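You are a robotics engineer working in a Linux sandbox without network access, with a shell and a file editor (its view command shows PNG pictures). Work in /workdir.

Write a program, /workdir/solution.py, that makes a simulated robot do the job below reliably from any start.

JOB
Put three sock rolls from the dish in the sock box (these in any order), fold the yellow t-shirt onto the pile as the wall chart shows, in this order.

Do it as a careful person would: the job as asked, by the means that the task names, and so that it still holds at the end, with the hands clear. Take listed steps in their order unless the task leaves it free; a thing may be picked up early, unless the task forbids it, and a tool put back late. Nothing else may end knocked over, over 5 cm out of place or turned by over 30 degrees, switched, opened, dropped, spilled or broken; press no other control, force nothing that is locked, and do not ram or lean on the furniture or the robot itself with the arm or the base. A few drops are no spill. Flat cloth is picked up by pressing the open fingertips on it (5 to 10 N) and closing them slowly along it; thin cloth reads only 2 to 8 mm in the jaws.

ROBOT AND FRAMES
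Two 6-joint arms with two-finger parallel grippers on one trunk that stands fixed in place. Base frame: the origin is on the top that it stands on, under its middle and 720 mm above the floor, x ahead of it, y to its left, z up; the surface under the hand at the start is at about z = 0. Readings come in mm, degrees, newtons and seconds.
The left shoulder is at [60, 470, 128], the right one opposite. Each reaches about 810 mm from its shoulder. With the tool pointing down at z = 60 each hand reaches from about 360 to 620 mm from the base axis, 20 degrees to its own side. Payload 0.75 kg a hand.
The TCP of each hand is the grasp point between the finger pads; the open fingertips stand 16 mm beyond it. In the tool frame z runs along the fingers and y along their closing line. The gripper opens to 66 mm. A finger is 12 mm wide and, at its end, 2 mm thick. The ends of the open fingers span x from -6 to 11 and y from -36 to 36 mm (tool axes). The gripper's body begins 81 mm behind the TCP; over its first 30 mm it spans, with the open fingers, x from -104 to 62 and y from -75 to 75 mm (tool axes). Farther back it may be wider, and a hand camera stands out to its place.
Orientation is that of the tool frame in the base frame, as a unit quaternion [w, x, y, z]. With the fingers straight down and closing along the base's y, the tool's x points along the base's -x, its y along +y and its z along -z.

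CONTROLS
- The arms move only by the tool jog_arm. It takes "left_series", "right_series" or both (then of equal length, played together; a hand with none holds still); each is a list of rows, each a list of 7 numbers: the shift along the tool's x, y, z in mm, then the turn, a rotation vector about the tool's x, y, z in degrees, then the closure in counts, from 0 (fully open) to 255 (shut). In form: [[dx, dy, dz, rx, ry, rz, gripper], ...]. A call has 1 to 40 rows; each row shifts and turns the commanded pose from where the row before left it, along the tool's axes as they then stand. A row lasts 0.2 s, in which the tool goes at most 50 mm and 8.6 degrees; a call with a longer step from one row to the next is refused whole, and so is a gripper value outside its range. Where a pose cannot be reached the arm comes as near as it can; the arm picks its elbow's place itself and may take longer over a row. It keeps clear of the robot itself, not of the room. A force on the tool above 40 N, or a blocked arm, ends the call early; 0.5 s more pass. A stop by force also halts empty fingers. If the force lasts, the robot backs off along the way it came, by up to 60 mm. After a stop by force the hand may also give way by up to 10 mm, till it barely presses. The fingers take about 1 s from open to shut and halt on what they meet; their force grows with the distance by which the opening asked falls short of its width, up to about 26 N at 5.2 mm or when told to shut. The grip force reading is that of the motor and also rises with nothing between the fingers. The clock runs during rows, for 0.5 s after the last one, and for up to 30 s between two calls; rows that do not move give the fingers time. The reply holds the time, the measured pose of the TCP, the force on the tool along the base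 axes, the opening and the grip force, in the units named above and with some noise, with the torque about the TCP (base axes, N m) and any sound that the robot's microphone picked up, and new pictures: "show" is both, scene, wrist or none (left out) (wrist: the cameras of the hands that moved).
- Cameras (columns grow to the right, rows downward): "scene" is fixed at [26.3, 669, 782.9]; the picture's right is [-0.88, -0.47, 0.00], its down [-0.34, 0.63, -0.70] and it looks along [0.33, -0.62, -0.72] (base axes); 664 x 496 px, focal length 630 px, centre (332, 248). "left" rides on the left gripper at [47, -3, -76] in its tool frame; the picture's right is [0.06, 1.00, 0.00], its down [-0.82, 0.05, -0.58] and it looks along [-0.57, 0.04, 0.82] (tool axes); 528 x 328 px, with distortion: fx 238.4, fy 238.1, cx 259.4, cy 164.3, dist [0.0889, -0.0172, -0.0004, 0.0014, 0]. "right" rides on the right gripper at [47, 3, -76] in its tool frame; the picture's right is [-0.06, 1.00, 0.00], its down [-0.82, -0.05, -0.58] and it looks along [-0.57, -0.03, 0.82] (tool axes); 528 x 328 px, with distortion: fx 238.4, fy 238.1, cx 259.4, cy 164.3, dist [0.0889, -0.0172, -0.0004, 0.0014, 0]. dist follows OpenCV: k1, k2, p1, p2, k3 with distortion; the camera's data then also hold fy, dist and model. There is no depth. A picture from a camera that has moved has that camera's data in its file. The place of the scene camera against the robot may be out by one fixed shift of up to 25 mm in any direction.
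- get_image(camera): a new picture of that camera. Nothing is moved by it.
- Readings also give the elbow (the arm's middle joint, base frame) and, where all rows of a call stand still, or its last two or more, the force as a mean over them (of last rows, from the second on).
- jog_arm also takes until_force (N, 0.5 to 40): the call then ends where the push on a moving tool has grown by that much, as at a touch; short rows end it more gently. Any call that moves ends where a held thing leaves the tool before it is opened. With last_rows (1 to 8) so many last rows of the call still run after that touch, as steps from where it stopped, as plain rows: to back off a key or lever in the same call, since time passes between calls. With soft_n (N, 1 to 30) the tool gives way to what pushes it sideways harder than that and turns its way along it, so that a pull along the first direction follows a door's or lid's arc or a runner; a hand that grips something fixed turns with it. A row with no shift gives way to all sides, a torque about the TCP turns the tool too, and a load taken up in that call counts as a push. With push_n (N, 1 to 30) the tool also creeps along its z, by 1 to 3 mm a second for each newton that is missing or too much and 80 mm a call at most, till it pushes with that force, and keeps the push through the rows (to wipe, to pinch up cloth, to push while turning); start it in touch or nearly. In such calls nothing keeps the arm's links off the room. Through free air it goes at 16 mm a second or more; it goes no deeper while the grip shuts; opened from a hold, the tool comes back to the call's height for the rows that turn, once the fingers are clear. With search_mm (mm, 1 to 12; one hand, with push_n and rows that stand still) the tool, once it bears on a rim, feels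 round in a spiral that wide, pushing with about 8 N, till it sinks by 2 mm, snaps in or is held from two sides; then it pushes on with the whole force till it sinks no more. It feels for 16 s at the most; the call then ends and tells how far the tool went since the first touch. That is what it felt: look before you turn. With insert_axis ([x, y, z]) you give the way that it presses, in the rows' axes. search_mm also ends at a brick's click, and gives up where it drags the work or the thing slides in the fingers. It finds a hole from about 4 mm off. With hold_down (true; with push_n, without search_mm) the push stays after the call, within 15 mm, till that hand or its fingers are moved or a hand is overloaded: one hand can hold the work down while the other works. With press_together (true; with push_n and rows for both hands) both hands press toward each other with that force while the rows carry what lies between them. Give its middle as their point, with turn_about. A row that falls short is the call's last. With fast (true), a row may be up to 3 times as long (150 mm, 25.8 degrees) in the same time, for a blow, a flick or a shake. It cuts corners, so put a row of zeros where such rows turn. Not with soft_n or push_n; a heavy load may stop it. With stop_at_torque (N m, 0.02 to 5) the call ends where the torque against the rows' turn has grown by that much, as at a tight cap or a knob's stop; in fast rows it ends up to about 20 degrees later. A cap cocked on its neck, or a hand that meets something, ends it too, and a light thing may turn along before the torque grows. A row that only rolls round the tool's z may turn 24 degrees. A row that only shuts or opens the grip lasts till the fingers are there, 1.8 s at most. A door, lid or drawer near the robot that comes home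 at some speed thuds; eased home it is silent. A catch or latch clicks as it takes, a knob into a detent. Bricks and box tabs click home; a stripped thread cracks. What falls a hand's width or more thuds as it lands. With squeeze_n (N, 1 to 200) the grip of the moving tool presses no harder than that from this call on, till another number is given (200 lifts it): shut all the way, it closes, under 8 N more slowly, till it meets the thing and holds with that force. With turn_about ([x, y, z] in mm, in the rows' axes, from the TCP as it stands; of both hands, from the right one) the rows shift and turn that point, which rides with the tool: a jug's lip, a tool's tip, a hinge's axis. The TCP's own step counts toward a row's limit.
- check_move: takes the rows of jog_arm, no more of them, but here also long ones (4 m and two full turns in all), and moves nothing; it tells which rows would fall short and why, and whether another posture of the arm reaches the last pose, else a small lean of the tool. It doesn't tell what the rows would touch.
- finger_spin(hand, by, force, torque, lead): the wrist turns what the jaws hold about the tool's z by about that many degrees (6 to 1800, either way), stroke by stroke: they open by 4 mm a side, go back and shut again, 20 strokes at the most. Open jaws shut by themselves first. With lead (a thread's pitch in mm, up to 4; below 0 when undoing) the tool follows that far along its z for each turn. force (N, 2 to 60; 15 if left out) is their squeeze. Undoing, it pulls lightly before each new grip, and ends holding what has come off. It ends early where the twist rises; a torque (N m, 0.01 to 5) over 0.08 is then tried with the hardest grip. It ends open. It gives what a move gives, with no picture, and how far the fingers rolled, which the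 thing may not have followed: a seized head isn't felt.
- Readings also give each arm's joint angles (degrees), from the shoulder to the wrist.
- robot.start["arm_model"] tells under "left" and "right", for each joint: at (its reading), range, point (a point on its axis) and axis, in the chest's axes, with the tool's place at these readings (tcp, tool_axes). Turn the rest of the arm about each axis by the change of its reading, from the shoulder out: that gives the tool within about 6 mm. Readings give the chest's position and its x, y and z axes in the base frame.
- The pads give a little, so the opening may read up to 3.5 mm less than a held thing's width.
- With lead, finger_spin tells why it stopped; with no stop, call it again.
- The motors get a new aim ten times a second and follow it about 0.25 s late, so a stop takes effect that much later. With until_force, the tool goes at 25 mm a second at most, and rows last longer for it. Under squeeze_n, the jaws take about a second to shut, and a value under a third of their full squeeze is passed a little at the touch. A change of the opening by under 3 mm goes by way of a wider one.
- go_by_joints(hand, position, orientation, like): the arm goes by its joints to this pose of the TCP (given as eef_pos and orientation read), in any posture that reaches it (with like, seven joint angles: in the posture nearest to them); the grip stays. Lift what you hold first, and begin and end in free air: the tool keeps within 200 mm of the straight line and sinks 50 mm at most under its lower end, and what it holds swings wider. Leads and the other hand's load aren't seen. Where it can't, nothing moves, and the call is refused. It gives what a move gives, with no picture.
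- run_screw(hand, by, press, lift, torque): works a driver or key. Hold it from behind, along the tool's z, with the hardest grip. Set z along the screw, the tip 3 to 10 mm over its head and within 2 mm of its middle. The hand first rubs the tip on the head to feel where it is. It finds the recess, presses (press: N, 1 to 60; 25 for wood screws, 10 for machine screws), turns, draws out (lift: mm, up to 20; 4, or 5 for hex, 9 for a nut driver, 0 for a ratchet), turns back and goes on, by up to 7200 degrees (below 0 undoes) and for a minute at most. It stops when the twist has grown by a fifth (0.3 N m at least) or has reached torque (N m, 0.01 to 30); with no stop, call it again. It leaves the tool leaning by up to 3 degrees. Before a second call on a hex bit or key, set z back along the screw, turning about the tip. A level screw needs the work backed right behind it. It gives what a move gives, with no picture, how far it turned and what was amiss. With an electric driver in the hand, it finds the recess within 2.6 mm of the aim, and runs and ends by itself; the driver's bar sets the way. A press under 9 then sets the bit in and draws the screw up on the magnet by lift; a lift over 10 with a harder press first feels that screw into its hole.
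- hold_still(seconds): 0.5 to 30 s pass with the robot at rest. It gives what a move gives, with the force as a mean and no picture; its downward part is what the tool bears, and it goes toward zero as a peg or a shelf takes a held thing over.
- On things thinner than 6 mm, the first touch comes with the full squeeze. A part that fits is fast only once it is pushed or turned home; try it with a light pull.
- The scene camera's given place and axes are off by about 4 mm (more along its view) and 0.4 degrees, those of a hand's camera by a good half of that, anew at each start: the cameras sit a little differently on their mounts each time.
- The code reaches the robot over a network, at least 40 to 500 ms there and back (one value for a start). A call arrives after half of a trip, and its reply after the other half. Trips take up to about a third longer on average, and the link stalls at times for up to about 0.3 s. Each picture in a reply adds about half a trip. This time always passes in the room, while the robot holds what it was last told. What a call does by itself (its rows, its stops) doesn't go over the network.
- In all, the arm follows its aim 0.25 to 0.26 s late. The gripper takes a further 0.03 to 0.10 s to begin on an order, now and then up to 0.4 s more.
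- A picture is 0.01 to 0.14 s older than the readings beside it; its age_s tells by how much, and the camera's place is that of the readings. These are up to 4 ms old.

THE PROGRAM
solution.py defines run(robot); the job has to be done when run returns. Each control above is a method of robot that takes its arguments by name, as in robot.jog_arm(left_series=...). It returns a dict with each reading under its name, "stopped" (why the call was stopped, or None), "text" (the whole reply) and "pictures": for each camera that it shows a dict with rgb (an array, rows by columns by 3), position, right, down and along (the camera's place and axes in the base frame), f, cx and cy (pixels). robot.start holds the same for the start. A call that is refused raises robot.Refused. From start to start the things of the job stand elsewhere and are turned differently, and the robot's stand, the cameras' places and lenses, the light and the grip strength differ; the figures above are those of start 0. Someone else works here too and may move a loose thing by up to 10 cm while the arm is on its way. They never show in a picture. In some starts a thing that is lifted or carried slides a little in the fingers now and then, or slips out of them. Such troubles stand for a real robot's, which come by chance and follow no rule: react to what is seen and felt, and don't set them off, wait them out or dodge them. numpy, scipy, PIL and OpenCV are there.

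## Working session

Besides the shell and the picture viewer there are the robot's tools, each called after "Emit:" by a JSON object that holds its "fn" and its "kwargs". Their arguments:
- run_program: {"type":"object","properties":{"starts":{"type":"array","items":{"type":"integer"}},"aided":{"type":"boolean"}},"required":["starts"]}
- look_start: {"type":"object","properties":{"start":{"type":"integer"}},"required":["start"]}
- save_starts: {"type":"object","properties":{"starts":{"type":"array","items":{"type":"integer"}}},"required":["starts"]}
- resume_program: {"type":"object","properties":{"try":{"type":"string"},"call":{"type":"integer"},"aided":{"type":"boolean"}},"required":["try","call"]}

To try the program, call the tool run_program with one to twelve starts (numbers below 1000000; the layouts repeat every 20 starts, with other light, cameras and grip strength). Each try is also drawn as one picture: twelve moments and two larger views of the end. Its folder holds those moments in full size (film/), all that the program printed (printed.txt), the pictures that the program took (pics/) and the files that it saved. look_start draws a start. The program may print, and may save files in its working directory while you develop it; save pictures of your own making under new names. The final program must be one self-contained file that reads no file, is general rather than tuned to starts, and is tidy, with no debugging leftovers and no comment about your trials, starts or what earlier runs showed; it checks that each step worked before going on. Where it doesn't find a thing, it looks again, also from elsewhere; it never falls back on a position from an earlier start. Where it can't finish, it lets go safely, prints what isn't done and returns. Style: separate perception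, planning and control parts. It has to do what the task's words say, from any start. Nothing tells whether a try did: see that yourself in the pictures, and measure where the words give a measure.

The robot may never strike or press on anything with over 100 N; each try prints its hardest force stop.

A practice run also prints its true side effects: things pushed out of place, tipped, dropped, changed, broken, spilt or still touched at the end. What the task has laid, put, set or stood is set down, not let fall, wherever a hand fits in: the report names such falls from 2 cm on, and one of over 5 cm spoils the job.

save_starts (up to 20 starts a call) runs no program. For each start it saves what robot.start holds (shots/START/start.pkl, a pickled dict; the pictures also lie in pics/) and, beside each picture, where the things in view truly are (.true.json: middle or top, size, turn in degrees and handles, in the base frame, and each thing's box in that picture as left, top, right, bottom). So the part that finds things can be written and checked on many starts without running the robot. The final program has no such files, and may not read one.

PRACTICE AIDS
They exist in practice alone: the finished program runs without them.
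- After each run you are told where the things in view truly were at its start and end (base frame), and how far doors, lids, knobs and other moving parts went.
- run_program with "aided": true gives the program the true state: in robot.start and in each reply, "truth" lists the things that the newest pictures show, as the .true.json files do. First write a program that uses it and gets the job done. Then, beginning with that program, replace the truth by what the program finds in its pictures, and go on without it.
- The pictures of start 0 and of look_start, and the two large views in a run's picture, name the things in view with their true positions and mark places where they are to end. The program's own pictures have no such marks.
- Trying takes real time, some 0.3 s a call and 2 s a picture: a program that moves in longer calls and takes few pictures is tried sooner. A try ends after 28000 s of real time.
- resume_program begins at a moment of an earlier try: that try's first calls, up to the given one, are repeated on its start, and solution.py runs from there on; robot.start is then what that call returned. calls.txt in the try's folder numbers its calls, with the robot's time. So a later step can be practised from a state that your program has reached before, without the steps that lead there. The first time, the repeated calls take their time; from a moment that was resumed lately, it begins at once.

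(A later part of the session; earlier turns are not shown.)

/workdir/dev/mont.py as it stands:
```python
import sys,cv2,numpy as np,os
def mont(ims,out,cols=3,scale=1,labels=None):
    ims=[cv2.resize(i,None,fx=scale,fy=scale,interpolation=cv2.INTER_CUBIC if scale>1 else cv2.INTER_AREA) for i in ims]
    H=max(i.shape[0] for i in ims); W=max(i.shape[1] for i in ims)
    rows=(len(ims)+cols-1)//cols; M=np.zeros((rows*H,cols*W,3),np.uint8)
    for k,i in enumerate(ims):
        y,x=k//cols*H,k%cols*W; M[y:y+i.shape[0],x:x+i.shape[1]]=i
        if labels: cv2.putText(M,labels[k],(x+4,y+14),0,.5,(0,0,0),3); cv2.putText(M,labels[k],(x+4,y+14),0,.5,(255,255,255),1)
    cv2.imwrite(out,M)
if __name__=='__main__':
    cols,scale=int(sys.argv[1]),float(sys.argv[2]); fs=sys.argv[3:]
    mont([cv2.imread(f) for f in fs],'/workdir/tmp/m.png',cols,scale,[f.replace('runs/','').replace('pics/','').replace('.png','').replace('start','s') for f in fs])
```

View /workdir/runs/041_start2742/film.png

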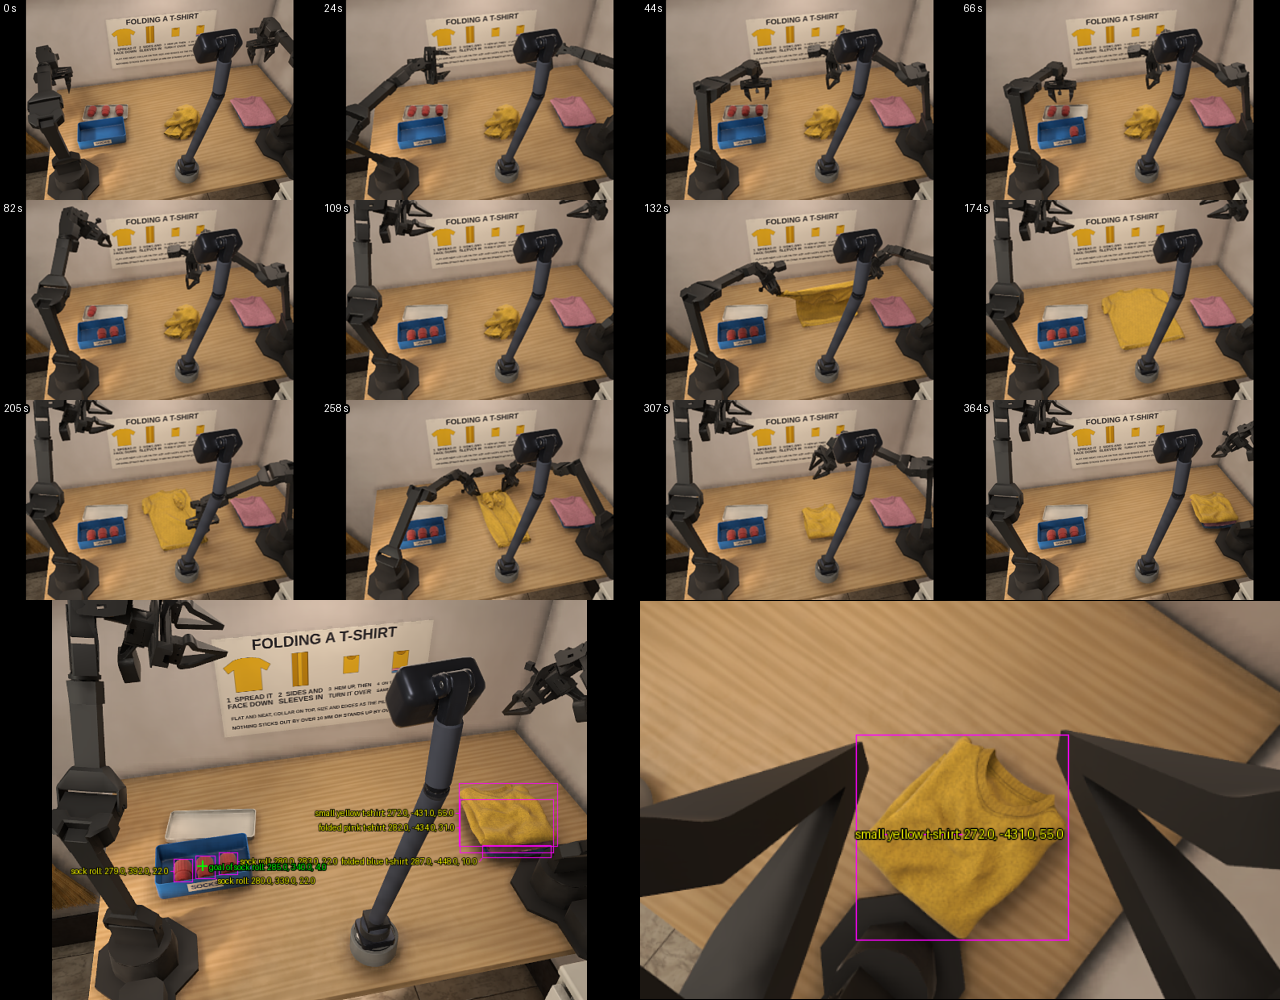

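View /workdir/tmp/m.png

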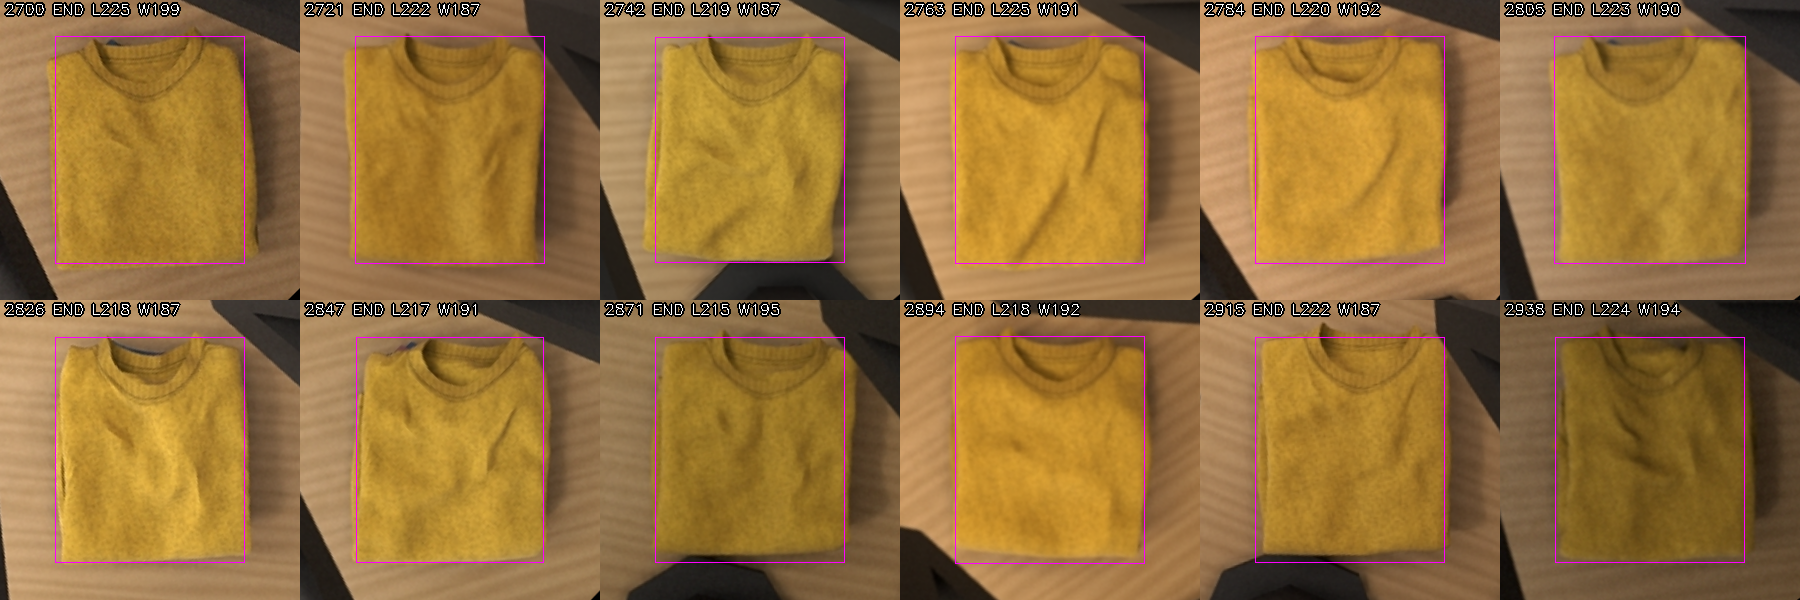

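```bash
cd /workdir && ls runs/041_start2742/film runs/041_start2742/pics | tail -40; tail -12 runs/041_start2742/calls.txt | cut -c1-250; cat dev/judge.py; cat dev/replay.py
```

```text
169_right.json
169_right.png
171_left.json
171_left.png
172_right.json
172_right.png
182_left.json
182_left.png
183_right.json
183_right.png
185_right.json
185_right.png
187_right.json
187_right.png
193_left.json
193_left.png
194_right.json
194_right.png
196_right.json
196_right.png
198_right.json
198_right.png
201_right.json
201_right.png
203_right.json
203_right.png
205_right.json
205_right.png
216_right.json
216_right.png
218_right.json
218_right.png
221_right.json
221_right.png
225_right.json
225_right.png
228_right.json
228_right.png
230_right.json
230_right.png
181 342.3 s jog_arm
182 342.4 s get_image
183 343.6 s jog_arm
184 343.7 s get_image
185 351.1 s jog_arm
186 353.7 s jog_arm
187 361.0 s jog_arm
188 361.0 s get_image
189 362.4 s jog_arm
190 362.5 s get_image
191 363.8 s jog_arm
192 363.8 s get_image
"""judge.py runs: every inspection of final-build runs, with the flaws; end top views to tmp/m.png"""
import sys; sys.path.insert(0,'/workdir/dev')
from replay import *
from mont import mont
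ims=[];lab=[]
for d in runs(sys.argv[1]):
    t=Try(d); pile=None; i=20; looks=0; out=[]
    while i<len(t.ns):
        tri=t.ns[i:i+3]; z=[t.meta(n)['position'][2] for n in tri]
        if t.hand(tri[0])=='left' and t.overview(tri[0]): looks+=1
        if t.down(tri[0]) and z[0]>490 and len(tri)>1 and t.down(tri[1]): pile=S.find_pile(t.view(tri[1])) or pile; i+=2; continue
        if pile and len(tri)==3 and all(t.hand(n)=='right' and t.meta(n)['along'][2]<-.9 for n in tri) and 330<min(z) and max(z)<490:
            base=42 if t.meta(tri[2])['position'][1]<-330 else 0
            if base and out and out[-1][1]: out.pop()
            out.append((tri,base,pile,looks)); i+=3; continue
        i+=1
    for tri,base,pile,looks in out:
        V=[t.view(n) for n in tri]; p=S.find_packet(V,pile.frame.yaw,base)
        if p is None: print(name(d),tri[0],'no packet'); continue
        al,ac=pile.frame.local(p.outline); over=np.array([al.max()-pile.length/2,-al.min()-pile.length/2,ac.max()-pile.width/2,-ac.min()-pile.width/2]).round().astype(int)
        print(name(d),tri[0],f't{t.shot[tri[0]][1]:.0f} looks{looks}','PILE ' if base else 'table',f'L{p.length:.0f} W{p.width:.0f} fill{p.fill:.2f} stray{p.stray:.1f} lump{p.lump:.0f} col{p.collar}',
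              *([f'yaw{S.wrap(p.frame.yaw-pile.frame.yaw):.0f}',over] if base else []),S.flaws_on_pile(p,pile) if base else S.flaws_of(S.as_stacked(p),pile),flush=True)
        if base:
            a=np.arange(150,-150,-1.); P=pile.frame.place(np.stack(np.meshgrid(a,a,indexing='ij'),-1))+[0,0,60]
            im=V[-1].sample(V[-1].rgb[...,::-1],P).astype(np.uint8).copy(); cv2.rectangle(im,(int(150-pile.width/2),int(150-pile.length/2)),(int(150+pile.width/2),int(150+pile.length/2)),(255,0,255))
            ims.append(im); lab.append(f'{d[-4:]} {"END" if tri[2]==t.ns[-1] else "rej"} L{p.length:.0f} W{p.width:.0f}')
mont(ims,'/workdir/tmp/m.png',6,1.0,lab)
"""offline replay of a final-build run's pictures"""
import sys,os,importlib.util; sys.path.insert(0,'/workdir/dev')
from util import *
cv2.setNumThreads(1)
def module(path='/workdir/tmp/final_v9.py'):
    sp=importlib.util.spec_from_file_location('S',path); S=importlib.util.module_from_spec(sp); sp.loader.exec_module(S); return S
S=module(os.environ.get('SOL','/workdir/tmp/final_v9.py'))
MT={'left':np.array([44,-2.5,-91.]),'right':np.array([44.3,2.4,-92.5])}
MA={'left':Rot.from_matrix([[.06,-.817,-.574],[.998,.049,.035],[0,-.575,.818]]).as_matrix(),'right':Rot.from_matrix([[-.06,-.817,-.574],[.998,-.049,-.035],[0,-.575,.818]]).as_matrix()}
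class Try:
    def __init__(s,d):
        s.d=d; s.pics={int(f.split('/')[-1].split('_')[0]):f for f in glob.glob(d+'/pics/*.png') if not f.split('/')[-1].startswith('000') and 'scene' not in f}
        s.ns=sorted(s.pics); s.arms={'left':S.Arm(1),'right':S.Arm(-1)}
        s.time={int(l.split()[0]):float(l.split()[1]) for l in open(d+'/calls.txt') if l[0].isdigit()}
        s.shot=dict(zip(s.ns,[(int(l.split()[0]),float(l.split()[1])) for l in open(d+'/calls.txt') if 'get_image' in l]))
        c='/workdir/tmp/cal_'+name(d)+'.pkl'
        if os.path.exists(c):
            for a,v in zip(s.arms.values(),pickle.load(open(c,'rb'))): a.offsets,a.camera_error,a.table_tint=v
        else:
            V=[s.view(n) for n in s.ns[:20]]; S.calibrate(V,list(s.arms.values()))
            for a in s.arms.values(): S.learn_table_tint(V,a)
            pickle.dump([(a.offsets,a.camera_error,a.table_tint) for a in s.arms.values()],open(c,'wb'))
    def hand(s,n): return s.pics[n].split('_')[-1][:-4]
    def meta(s,n):
        p=json.load(open(s.pics[n][:-3]+'json')); p['position']=np.array(p['position']); return p
    def joints(s,n):
        h=s.hand(n); p=s.meta(n); R=Rot.from_matrix(camR(p)).as_matrix()@MA[h].T
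        return s.arms[h].inverse(S.Pose(p['position']-R@MT[h],R))
    def view(s,n,gap=66):
        p=s.meta(n); p['rgb']=cv2.imread(s.pics[n])[...,::-1].copy()
        return S.View(p,s.arms[s.hand(n)],s.joints(n),gap)
    def down(s,n): return n in s.pics and s.hand(n)=='right' and s.meta(n)['along'][2]<-0.93
    def overview(s,n): return n in s.pics and np.abs(s.joints(n)-s.arms[s.hand(n)].mirrored(S.OVERVIEW)).max()<12
    def events(s):
        skip=0
        for n in s.ns[20:]:
            if n<=skip: continue
            if s.overview(n) and s.overview(n+1): skip=n+1; yield 'look',n
            elif s.down(n):
                z=s.meta(n)['position'][2]
                if s.down(n+2) and s.down(n+4) and 330<z<500 and s.meta(n+2)['position'][2]<500 and s.meta(n+4)['position'][2]<500: skip=n+4; yield 'inspect',n
                elif z>490 and s.down(n+2): skip=n+2; yield 'pile',n+2
                elif z<300 and z>200: yield 'neck',n
if __name__=='__main__':
    for d in runs(sys.argv[1]):
        t=Try(d); print('==',name(d)); pile=None; looks=0
        for e,n in t.events():
            if e=='look': looks+=1
            elif e=='pile': pile=S.find_pile(t.view(n)) or pile
            elif e=='inspect' and pile:
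                V=[t.view(n+k) for k in(0,2,4)]; base=42 if V[-1].camera()[0][1]<-330 else 0
                p=S.find_packet(V,pile.frame.yaw,base)
                if p is None: print(n,'none'); continue
                fl=S.flaws_on_pile(p,pile) if base else S.flaws_of(S.as_stacked(p),pile)
                print(n,f't{t.shot[n][1]:.0f} c{t.shot[n][0]} looks{looks}','PILE ' if base else 'table',f'pile {pile.length:.0f}x{pile.width:.0f} L{p.length:.0f} W{p.width:.0f} fill{p.fill:.2f} stray{p.stray:.0f} lump{p.lump:.0f} col{p.collar}',
                      *([np.array([*pile.frame.local(p.frame.origin),S.wrap(p.frame.yaw-pile.frame.yaw),p.bare]).round()] if base else []),fl,flush=True); looks=0
```

```bash
cd /workdir && sed -n 1,420p solution.py
```

```text
"""Put the sock rolls in their box, then fold the yellow t-shirt onto the pile.

Lengths are in mm, angles in degrees, forces in newtons, places in the base frame.
"""
import re
from collections import namedtuple
from contextlib import suppress
from itertools import combinations, permutations

import cv2
import numpy as np
from scipy.ndimage import binary_fill_holes, gaussian_filter, median_filter
from scipy.optimize import least_squares, minimize
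from scipy.spatial import cKDTree
from scipy.spatial.transform import Rotation


# ---------------------------------------------------------------------------
# Geometry
# ---------------------------------------------------------------------------

UP = np.array([0.0, 0.0, 1.0])
TIP = np.array([2.5, 0.0, 16.0])  # middle of the fingertips from the TCP, tool axes

Pose = namedtuple("Pose", "tip axes")


def turn(x=0.0, y=0.0, z=0.0):
    """Rotation matrix of a rotation vector in degrees."""
    return cv2.Rodrigues(np.radians([x, y, z]).astype(float))[0]


def turn_between(first, second):
    """Rotation vector in degrees, in the first frame's axes, that leads to the second."""
    return Rotation.from_matrix(first.T @ second).as_rotvec(degrees=True)


def length(vector):
    return float(np.linalg.norm(vector))


def unit(vector):
    return vector / max(length(vector), 1e-9)


def heading(vector):
    return float(np.degrees(np.arctan2(vector[1], vector[0])))


def direction(angle):
    return np.array([np.cos(np.radians(angle)), np.sin(np.radians(angle)), 0.0])


def wrap(angle, period=360.0):
    return (angle + period / 2) % period - period / 2


def at_height(point, z=0.0):
    return np.array([point[0], point[1], z], float)


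def attitude_of(pose):
    """Yaw, pitch and lean of a pose, as Arm.pose takes them."""
    ahead, sideways, fingers = (pose.axes * [-1, 1, 1]).T
    return heading(ahead), np.degrees(np.arcsin(ahead[2])), heading([-fingers[2], sideways[2]])


class Frame:
    """A level frame on the table: 'along' points at its yaw, 'across' to the left of that."""

    def __init__(self, origin, yaw):
        self.origin, self.yaw = at_height(origin), wrap(yaw)
        self.along, self.across = direction(yaw), direction(yaw + 90)

    def ahead(self):
        """The frame with the same origin and axis that points away from the robot."""
        return Frame(self.origin, wrap(self.yaw, 180))

    def point(self, along, across=0.0, z=0.0):
        return self.origin + along * self.along + across * self.across + z * UP

    def place(self, template):
        """The base-frame points of an array of (along, across) pairs."""
        return self.origin + template @ [self.along, self.across]

    def local(self, points):
        """The along and across coordinates of base-frame points."""
        offset = np.asarray(points)[..., :2] - self.origin[:2]
        return offset @ self.along[:2], offset @ self.across[:2]


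class Arm:
    """Kinematics of one arm. Joints: base, shoulder, elbow, forearm roll, wrist, tool roll."""

    UPPER, FORE, HAND, SLANT = 305.94, 300.0, 199.8, 11.31
    REACH = 590.0  # shoulder to wrist, short of a straight elbow
    ELBOW_ROOM = 80.0  # how far the elbow may stand outside its shoulder
    TRUNK_ROOM = 128.0  # what the wrist keeps from the trunk's axis
    BODY = np.array([[x, y, -97.0] for x in (-104, 62) for y in (-75, 75)])
    TILTS = np.array([(p, l) for p in range(-40, 81) for l in range(-50, 51, 2)], float)
    TILTED = Rotation.from_euler("YX", TILTS * [-1, 1], degrees=True).as_matrix() * [-1, 1, -1]

    def __init__(self, side):
        self.side = side
        self.shoulder = np.array([60.0, 470.0 * side, 128.0])
        self.offsets = np.zeros(6)  # true joint angles less their readings
        self.camera_error = np.zeros(6)  # the camera's turn and shift on its mount
        self.table_tint = np.zeros(2)  # how this arm's camera sees the table's colour

    def forward(self, q):
        base = turn(z=q[0])
        elbow = self.shoulder + self.UPPER * (base @ turn(y=q[1] + self.SLANT))[:, 2]
        forearm = base @ turn(y=q[1] + q[2])
        axes = forearm @ turn(z=q[3]) @ turn(y=q[4]) @ turn(z=q[5])
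        return Pose(elbow + self.FORE * forearm[:, 2] + axes @ (TIP + self.HAND * UP), axes)

    def inverse(self, pose):
        """The joint angles for a pose; with many tool axes, an array for each joint."""
        x, y, z = (pose.tip - pose.axes @ (TIP + self.HAND * UP) - self.shoulder).T
        span, excess = np.sqrt(x * x + y * y + z * z), self.UPPER ** 2 - self.FORE ** 2
        upper = np.arccos(np.clip((span ** 2 + excess) / (2 * self.UPPER * span), -1, 1))
        fore = np.arccos(np.clip((span ** 2 - excess) / (2 * self.FORE * span), -1, 1))
        base, slope = np.arctan2(y, x), np.arctan2(np.hypot(x, y), z) + fore
        forearm = Rotation.from_euler("ZY", np.stack([base, slope], -1)).as_matrix()
        hand = np.einsum("...ki,...kj->ij...", forearm, pose.axes)
        slant = np.radians(self.SLANT)
        return np.degrees([base, slope - fore - upper - slant, upper + fore + slant,
                           np.arctan2(hand[1, 2], hand[0, 2]), np.arccos(np.clip(hand[2, 2], -1, 1)),
                           np.arctan2(hand[2, 1], -hand[2, 0])])

    def pose(self, tip, yaw, pitch=0.0, lean=0.0):
        """The pose at this fingertip place whose tilt is nearest to the one asked and in reach.

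        The jaws close across the yaw. Pitch points the fingers toward the yaw and keeps both
        tips level; lean points them to the left of it.
        """
        axes = turn(z=yaw) @ self.TILTED
        base, shoulder, elbow, twist, bend, roll = self.inverse(Pose(tip, axes))
        wrist = tip - axes @ (TIP + self.HAND * UP) - self.shoulder
        elbow_radius = self.UPPER * np.sin(np.radians(shoulder + self.SLANT))
        lowest = tip[2] + (axes[:, 2] @ self.BODY.T).min(1)
        faults = [np.linalg.norm(wrist, axis=1) - self.REACH, 110 - np.hypot(*wrist.T[:2]),
                  shoulder - 66, elbow - 170, bend - 120, 18 - bend, np.abs(twist) - 120,
                  np.abs(wrap(twist + roll) - twist) - 166, 25 - lowest,
                  np.minimum(10 - wrist[:, 0], -self.side * wrist[:, 1] - 220),
                  self.TRUNK_ROOM - np.hypot(*(wrist + self.shoulder).T[:2]),
                  self.side * elbow_radius * np.sin(np.radians(base)) - self.ELBOW_ROOM]
        cost = (self.TILTS - [pitch, lean]) ** 2 @ [1, 3] + 1e3 * np.maximum(faults, 0).sum(0)
        return Pose(np.array(tip, float), axes[cost.argmin()])

    def azimuth(self, point):
        return heading(point[:2] - self.shoulder[:2])

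    def easy_yaw(self, point, yaw):
        """Of the two yaws with this closing line, the one that faces away from the shoulder."""
        return self.azimuth(point) + wrap(yaw - self.azimuth(point), 180)

    def mirrored(self, q):
        """This arm's version of a posture of the left arm."""
        return np.array(q, float) * [self.side, 1, 1, self.side, 1, self.side]


# ---------------------------------------------------------------------------
# Perception: pictures and calibration
# ---------------------------------------------------------------------------

# A finger's corners in tool axes, y counted outward from its pad.
FINGER = np.array([[-7, -1.5, 17], [12, -1.5, 17], [-7, 4, 17], [12, 4, 17],
                   [-40, 10, -58], [31, 6, -58], [-40, 40, -58], [31, 30, -58]], float)


def disc(radius):
    return cv2.getStructuringElement(cv2.MORPH_ELLIPSE, (2 * radius + 1,) * 2)


def opened(mask, radius):
    return cv2.morphologyEx(mask.astype(np.uint8), cv2.MORPH_OPEN, disc(radius)) > 0


def grown(mask, radius):
    return cv2.dilate(mask.astype(np.uint8), disc(radius)) > 0


def blobs(mask, least):
    """The connected parts of a mask with at least so many cells, largest first."""
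    _, labels, stats, _ = cv2.connectedComponentsWithStats(mask.astype(np.uint8))
    sizes = stats[:, cv2.CC_STAT_AREA]
    return [labels == k for k in np.argsort(-sizes) if k > 0 and sizes[k] >= least]


class View:
    """A hand camera's picture, placed by the arm's calibrated joints."""

    def __init__(self, picture, arm, joints, gap):
        self.rgb, self.arm, self.joints = np.asarray(picture["rgb"]), arm, joints
        self.lens = np.array([[picture["f"], 0, picture["cx"]], [0, picture["fy"], picture["cy"]],
                              [0, 0, 1]], float)
        self.distortion = np.array(picture["dist"], float)
        tool = arm.forward(joints)
        self.mount = Pose(tool.axes.T @ (picture["position"] - tool.tip),
                          tool.axes.T @ np.array([picture[k] for k in ("right", "down", "along")]).T)
        self.clear = self._clear_of_fingers(gap)
        self.glare = self.rgb[..., 0] >= 250  # redder than the picture can show

    def camera(self):
        tool = self.arm.forward(self.joints + self.arm.offsets)
        twist, shift = self.arm.camera_error.reshape(2, 3)
        return tool.tip + tool.axes @ (self.mount.tip + shift), tool.axes @ self.mount.axes @ turn(*twist)

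    def _pixels(self, seen):
        """Pixels of points given in the camera's axes."""
        flat = seen[..., :2] / np.maximum(seen[..., 2:], 1.0)
        r2 = np.minimum((flat * flat).sum(-1, keepdims=True), 3.0)
        flat = flat * (1 + self.distortion[0] * r2 + self.distortion[1] * r2 * r2)
        return flat * self.lens.diagonal()[:2] + self.lens[:2, 2]

    def _clear_of_fingers(self, gap):
        clear = np.pad(np.ones(np.subtract(self.rgb.shape[:2], 2), np.uint8), 1)
        for side in (1, -1):
            corners = (FINGER + [0, gap / 2, 0]) * [1, side, 1] - TIP
            pixels = self._pixels((corners - self.mount.tip) @ self.mount.axes)
            cv2.fillConvexPoly(clear, cv2.convexHull(pixels.astype(np.int32)), 0)
        return clear > 0

    def project(self, points):
        origin, axes = self.camera()
        return self._pixels((points - origin) @ axes)

    def bearings(self, pixels):
        """Unit rays through pixels, in the camera's axes."""
        flat = cv2.undistortPoints(np.reshape(pixels, (-1, 1, 2)).astype(float), self.lens, self.distortion)
        rays = np.c_[flat[:, 0], np.ones(len(flat))]
        return rays / np.linalg.norm(rays, axis=1, keepdims=True)

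    def tints(self):
        """The log ratios red to green and green to blue, which shadows hardly change."""
        return -np.diff(np.log(cv2.GaussianBlur(self.rgb.astype(np.float32), (0, 0), 0.8) + 6))

    def robot_parts(self):
        """Pixels that show the fingers or something else dark and grey."""
        red, yellow = np.moveaxis(self.tints(), 2, 0)
        dark = (self.rgb.max(2) < 62) & (np.abs(red - 0.1) < 0.22) & (np.abs(yellow - 0.1) < 0.25)
        return ~self.clear | opened(dark, 3)

    def sample(self, image, points):
        """The image's values where the points of a two-dimensional array appear; 0 outside."""
        pixels = np.clip(self.project(points), -9, 9999).astype(np.float32)
        return cv2.remap(image.astype(np.float32), pixels[..., 0], pixels[..., 1], cv2.INTER_LINEAR)


def common_rays(views):
    """Pairs of rays to the same spot from two views, as view indices and bearings."""
    sift, matcher = cv2.SIFT_create(nfeatures=900, contrastThreshold=0.02), cv2.BFMatcher()
    features = {}
    for index, view in enumerate(views):
        usable = ~grown(view.robot_parts(), 5)
        points, marks = sift.detectAndCompute(view.rgb[..., 1].copy(), usable.astype(np.uint8))
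        if len(points) > 1:
            features[index] = view.bearings([p.pt for p in points]), np.sqrt(marks)
    pairs = []
    for i, j in combinations(features, 2):
        for best, second in matcher.knnMatch(features[i][1], features[j][1], k=2):
            if best.distance < 0.75 * second.distance:
                pairs.append((i, j, features[i][0][best.queryIdx], features[j][0][best.trainIdx]))
    return [np.array(column) for column in zip(*pairs)]


def calibrate(views, arms):
    """Set the joint and camera errors at which the rays to common spots meet; tell how many do."""
    first, second, bearings_a, bearings_b = common_rays(views)
    likely = np.tile([0.8, 0.4, 0.4, 2.0, 1.5, 2.5] + [0.15] * 3 + [1.5] * 3, len(arms))

    def misses(errors):
        for arm, part in zip(arms, errors.reshape(-1, 2, 6)):
            arm.offsets, arm.camera_error = part
        origins, axes = map(np.array, zip(*(view.camera() for view in views)))
        a = np.einsum("nij,nj->ni", axes[first], bearings_a)
        b = np.einsum("nij,nj->ni", axes[second], bearings_b)
        base = origins[second] - origins[first]
        plane_a, plane_b = np.cross(base, a), np.cross(base, b)
        return np.degrees((plane_a * b).sum(1) / np.sqrt((plane_a ** 2 + plane_b ** 2).sum(1) + 1))

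    errors = np.zeros(len(likely))
    for slack in (4.0, 2.0, 1.0, 0.5, 0.3, 0.2, 0.2, 0.2):
        excess = (misses(errors) / slack) ** 2
        weights = 1 / (slack * np.sqrt((1 + excess) * (1 + excess / 4)))
        errors = least_squares(lambda x: np.r_[weights * misses(x), x / likely], errors,
                               x_scale=likely, max_nfev=4).x
    return int((np.abs(misses(errors)) < 0.3).sum())


# ---------------------------------------------------------------------------
# Perception: things on the table
# ---------------------------------------------------------------------------

CELL = 2.0
GRID = np.stack(np.meshgrid(np.arange(-60, 690, CELL), np.arange(-640, 590, CELL), 0.0,
                            indexing="ij"), -1)[:, :, 0]

# Positive where a pixel's tints, less the table's, are those of the colour. Sunlight washes both out.
COLOURS = {
    "yellow": lambda red, yellow: yellow - np.clip(0.32 + 1.2 * red, 0.06, 0.27),
    "red": lambda red, yellow: np.minimum(red - 0.36, -yellow),
    "pink": lambda red, yellow: np.minimum(red - 0.05, -yellow - 0.22),
    "blue": lambda red, yellow: -red - 0.36,
    "neither shirt nor table": lambda red, yellow: np.maximum(-red - 0.45, -yellow - 0.17),
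}
SOCK_AREA, SOCK_MIDDLE, BOX_RIM, PILE_TOP = 2500.0, 22.0, 55.0, 42.0

# The spread shirt's outline on one side, along and across from the middle of the hem.
HALF_WIDTH, SHIRT_LENGTH = 156.0, 428.0
HEM_END = [(0, 0), (0, HALF_WIDTH), (110, HALF_WIDTH)]
INSIDE_FLANK = [(110, 148), (258, 148), (380, 126)]
COLLAR_END = [(415, 0), (SHIRT_LENGTH, 55), (398, 120)]
SLEEVE_TIP = (325, 232)
HALF_SHIRT = np.array([(0, 0), (0, HALF_WIDTH), (245, HALF_WIDTH), (245, 182), SLEEVE_TIP, (392, 133),
                       (SHIRT_LENGTH, 55), (415, 0)])

NECKLINE_SHOWS = 1.1
COLLAR_JUT = 6.0  # how far the collar of a neatly folded shirt stands before its shoulders
PILE_ROUNDING = 1.05  # how much larger a shirt of the pile is than its rounded top looks

Block = namedtuple("Block", "frame length width")


def learn_table_tint(views, arm):
    red, yellow, clear, glare = np.array([
        view.sample(np.dstack([view.tints(), view.clear, view.glare]), GRID[80:350:4, 50:570:4])
        for view in views if view.arm is arm]).T
    usual = np.median(yellow[clear > 0.99])
    bare = (clear > 0.99) & (np.abs(yellow - usual) < 0.08)
    arm.table_tint = np.array([np.median(red[bare & (glare <= glare[bare].min())]), usual])


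def colour_score(view, colour):
    red, yellow = np.moveaxis(view.tints() - view.arm.table_tint, 2, 0)
    return COLOURS[colour](red + 0.35 * (view.glare & (yellow < -0.2)), yellow)


def colour_at(view, colour, points):
    """For a two-dimensional array of points: 1 where the colour shows, -1 where another, 0 unseen."""
    layers = view.sample(np.dstack([colour_score(view, colour), ~grown(view.robot_parts(), 1)]), points)
    return (np.sign(layers[..., 0]) * (layers[..., 1] > 0.99)).astype(np.int8)


def top_view(view, colour, z=0.0):
    """Where the colour shows on the table's grid, raised to a height."""
    return colour_at(view, colour, GRID + z * UP)


def agreed(views, colour, z):
    """Where some view shows the colour and none shows another."""
    seen = np.array([top_view(view, colour, z) for view in views])
    return (seen.max(0) > 0) & (seen.min(0) >= 0)


def cells_at(points):
    cells = np.clip((np.asarray(points)[..., :2] - GRID[0, 0, :2]) / CELL, 0, np.subtract(GRID.shape[:2], 1))
    return tuple(cells.round().astype(int).T)


def outline_points(*polylines):
    """Evenly spaced (along, across) points on half outlines and on their mirror images."""
    legs = [np.linspace(a, b, int(length(np.subtract(b, a)) / 10), endpoint=False)
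            for line in polylines for a, b in zip(line, line[1:])]
    return np.concatenate(legs + [leg * [1, -1] for leg in legs])


class Patch:
    """A connected area on the table's grid."""

    def __init__(self, mask):
        self.mask = mask
        self.area, self.centre = mask.sum() * CELL ** 2, GRID[mask].mean(0)
        contours, _ = cv2.findContours(mask.astype(np.uint8), cv2.RETR_EXTERNAL, cv2.CHAIN_APPROX_NONE)
        self.contour = max(contours, key=len)
        self.rim = tuple(self.contour[:, 0, ::-1].T)
        self.outline = GRID[self.rim]

    def corners(self):
        hull = cv2.approxPolyDP(cv2.convexHull(self.contour), 5 / CELL, True)
        return GRID[tuple(hull[:, 0, ::-1].T)]

    def covers(self, points):
        return self.mask[cells_at(points)]

    def extreme(self, toward, near=None, within=np.inf):
        """The outline's farthest point in a direction, optionally only of those near a place."""
        points = self.outline
        if near is not None:
            distances = np.linalg.norm(points - at_height(near), axis=1)
            points = points[distances <= max(within, distances.min() + 5)]
        return points[points @ toward >= (points @ toward).max() - 1.5].mean(0)

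    def exit(self, start, toward):
        """Where a line through a point, followed in a direction, last leaves the patch."""
        line = Frame(start, heading(toward))
        along, across = line.local(self.outline)
        return line.point(along[np.abs(across) <= np.abs(across).min() + 3].max())

    def fit(self, frame, template):
        """The frame near the given one that lays the template on the outline, and the gaps."""
        tree = cKDTree(self.outline)

        def gaps(x):
            return tree.query(Frame(x, x[2]).place(template))[0]

        x = minimize(lambda x: np.log1p((gaps(x) / 6) ** 2).mean(), [*frame.origin[:2], frame.yaw],
                     method="Nelder-Mead", options={"xatol": 0.1, "initial_simplex": np.add(
                         [*frame.origin[:2], frame.yaw], np.eye(4, 3) * [8, 8, 2])}).x
        return Frame(x, x[2]), gaps(x)


def largest_patch(mask, least_area):
    parts = blobs(opened(mask, 1), least_area / CELL ** 2)
    return Patch(binary_fill_holes(parts[0])) if parts else None


def find_block(view, colour, low, high):
    """The rectangle round a coloured thing that reaches from one height to another."""
```

```bash
cd /workdir && ls runs/041_start2742/film; python3 - <<'E'
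import cv2,glob,numpy as np
d='runs/041_start2742/'
fs=sorted(glob.glob(d+'film/*.png')); 
for f in fs[-3:]: print(f,cv2.imread(f).shape)
a=cv2.imread(fs[-3] if 'end' in fs[-1] else fs[-1])
ims=[cv2.resize(a[200:380,470:664],None,fx=3.6,fy=3.6,interpolation=cv2.INTER_CUBIC)]
row=[cv2.imread(d+f'pics/{n}_right.png') for n in (225,228,230)]
row=np.hstack(row)
im=np.zeros((648+328,1584,3),np.uint8); im[:648,:ims[0].shape[1]]=ims[0]; im[648:]=row
im=(255*(im/255.)**0.7).astype(np.uint8)
cv2.imwrite('tmp/z.png',im)
E
ls -d runs/*start* | awk -F start '{ if ($2%20==2||$2%20==11||$2%20==15) print }' | tail -30
```

```text
00_0s.png
01_24s.png
02_44s.png
03_66s.png
04_82s.png
05_109s.png
06_132s.png
07_174s.png
08_205s.png
09_258s.png
10_307s.png
11_364s.png
runs/041_start2742/film/09_258s.png (400, 640, 3)
runs/041_start2742/film/10_307s.png (400, 640, 3)
runs/041_start2742/film/11_364s.png (400, 640, 3)
runs/022_start775
runs/022_start782
runs/023_start802
runs/023_start935
runs/023_start982
runs/026_start1042
runs/026_start1095
runs/026_start1231
runs/030_start1282
runs/030_start1335
runs/030_start1462
runs/031_start1651
runs/031_start1742
runs/032_start1651
runs/033_start1762
runs/033_start1915
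runs/033_start1962
runs/034_start1651
runs/035_start1651
runs/036_start1762
runs/036_start2095
runs/036_start2182
runs/037_start2242
runs/037_start2431
runs/039_start1651
runs/040_start2511
runs/040_start2595
runs/041_start2742
runs/041_start2871
runs/041_start2915
```

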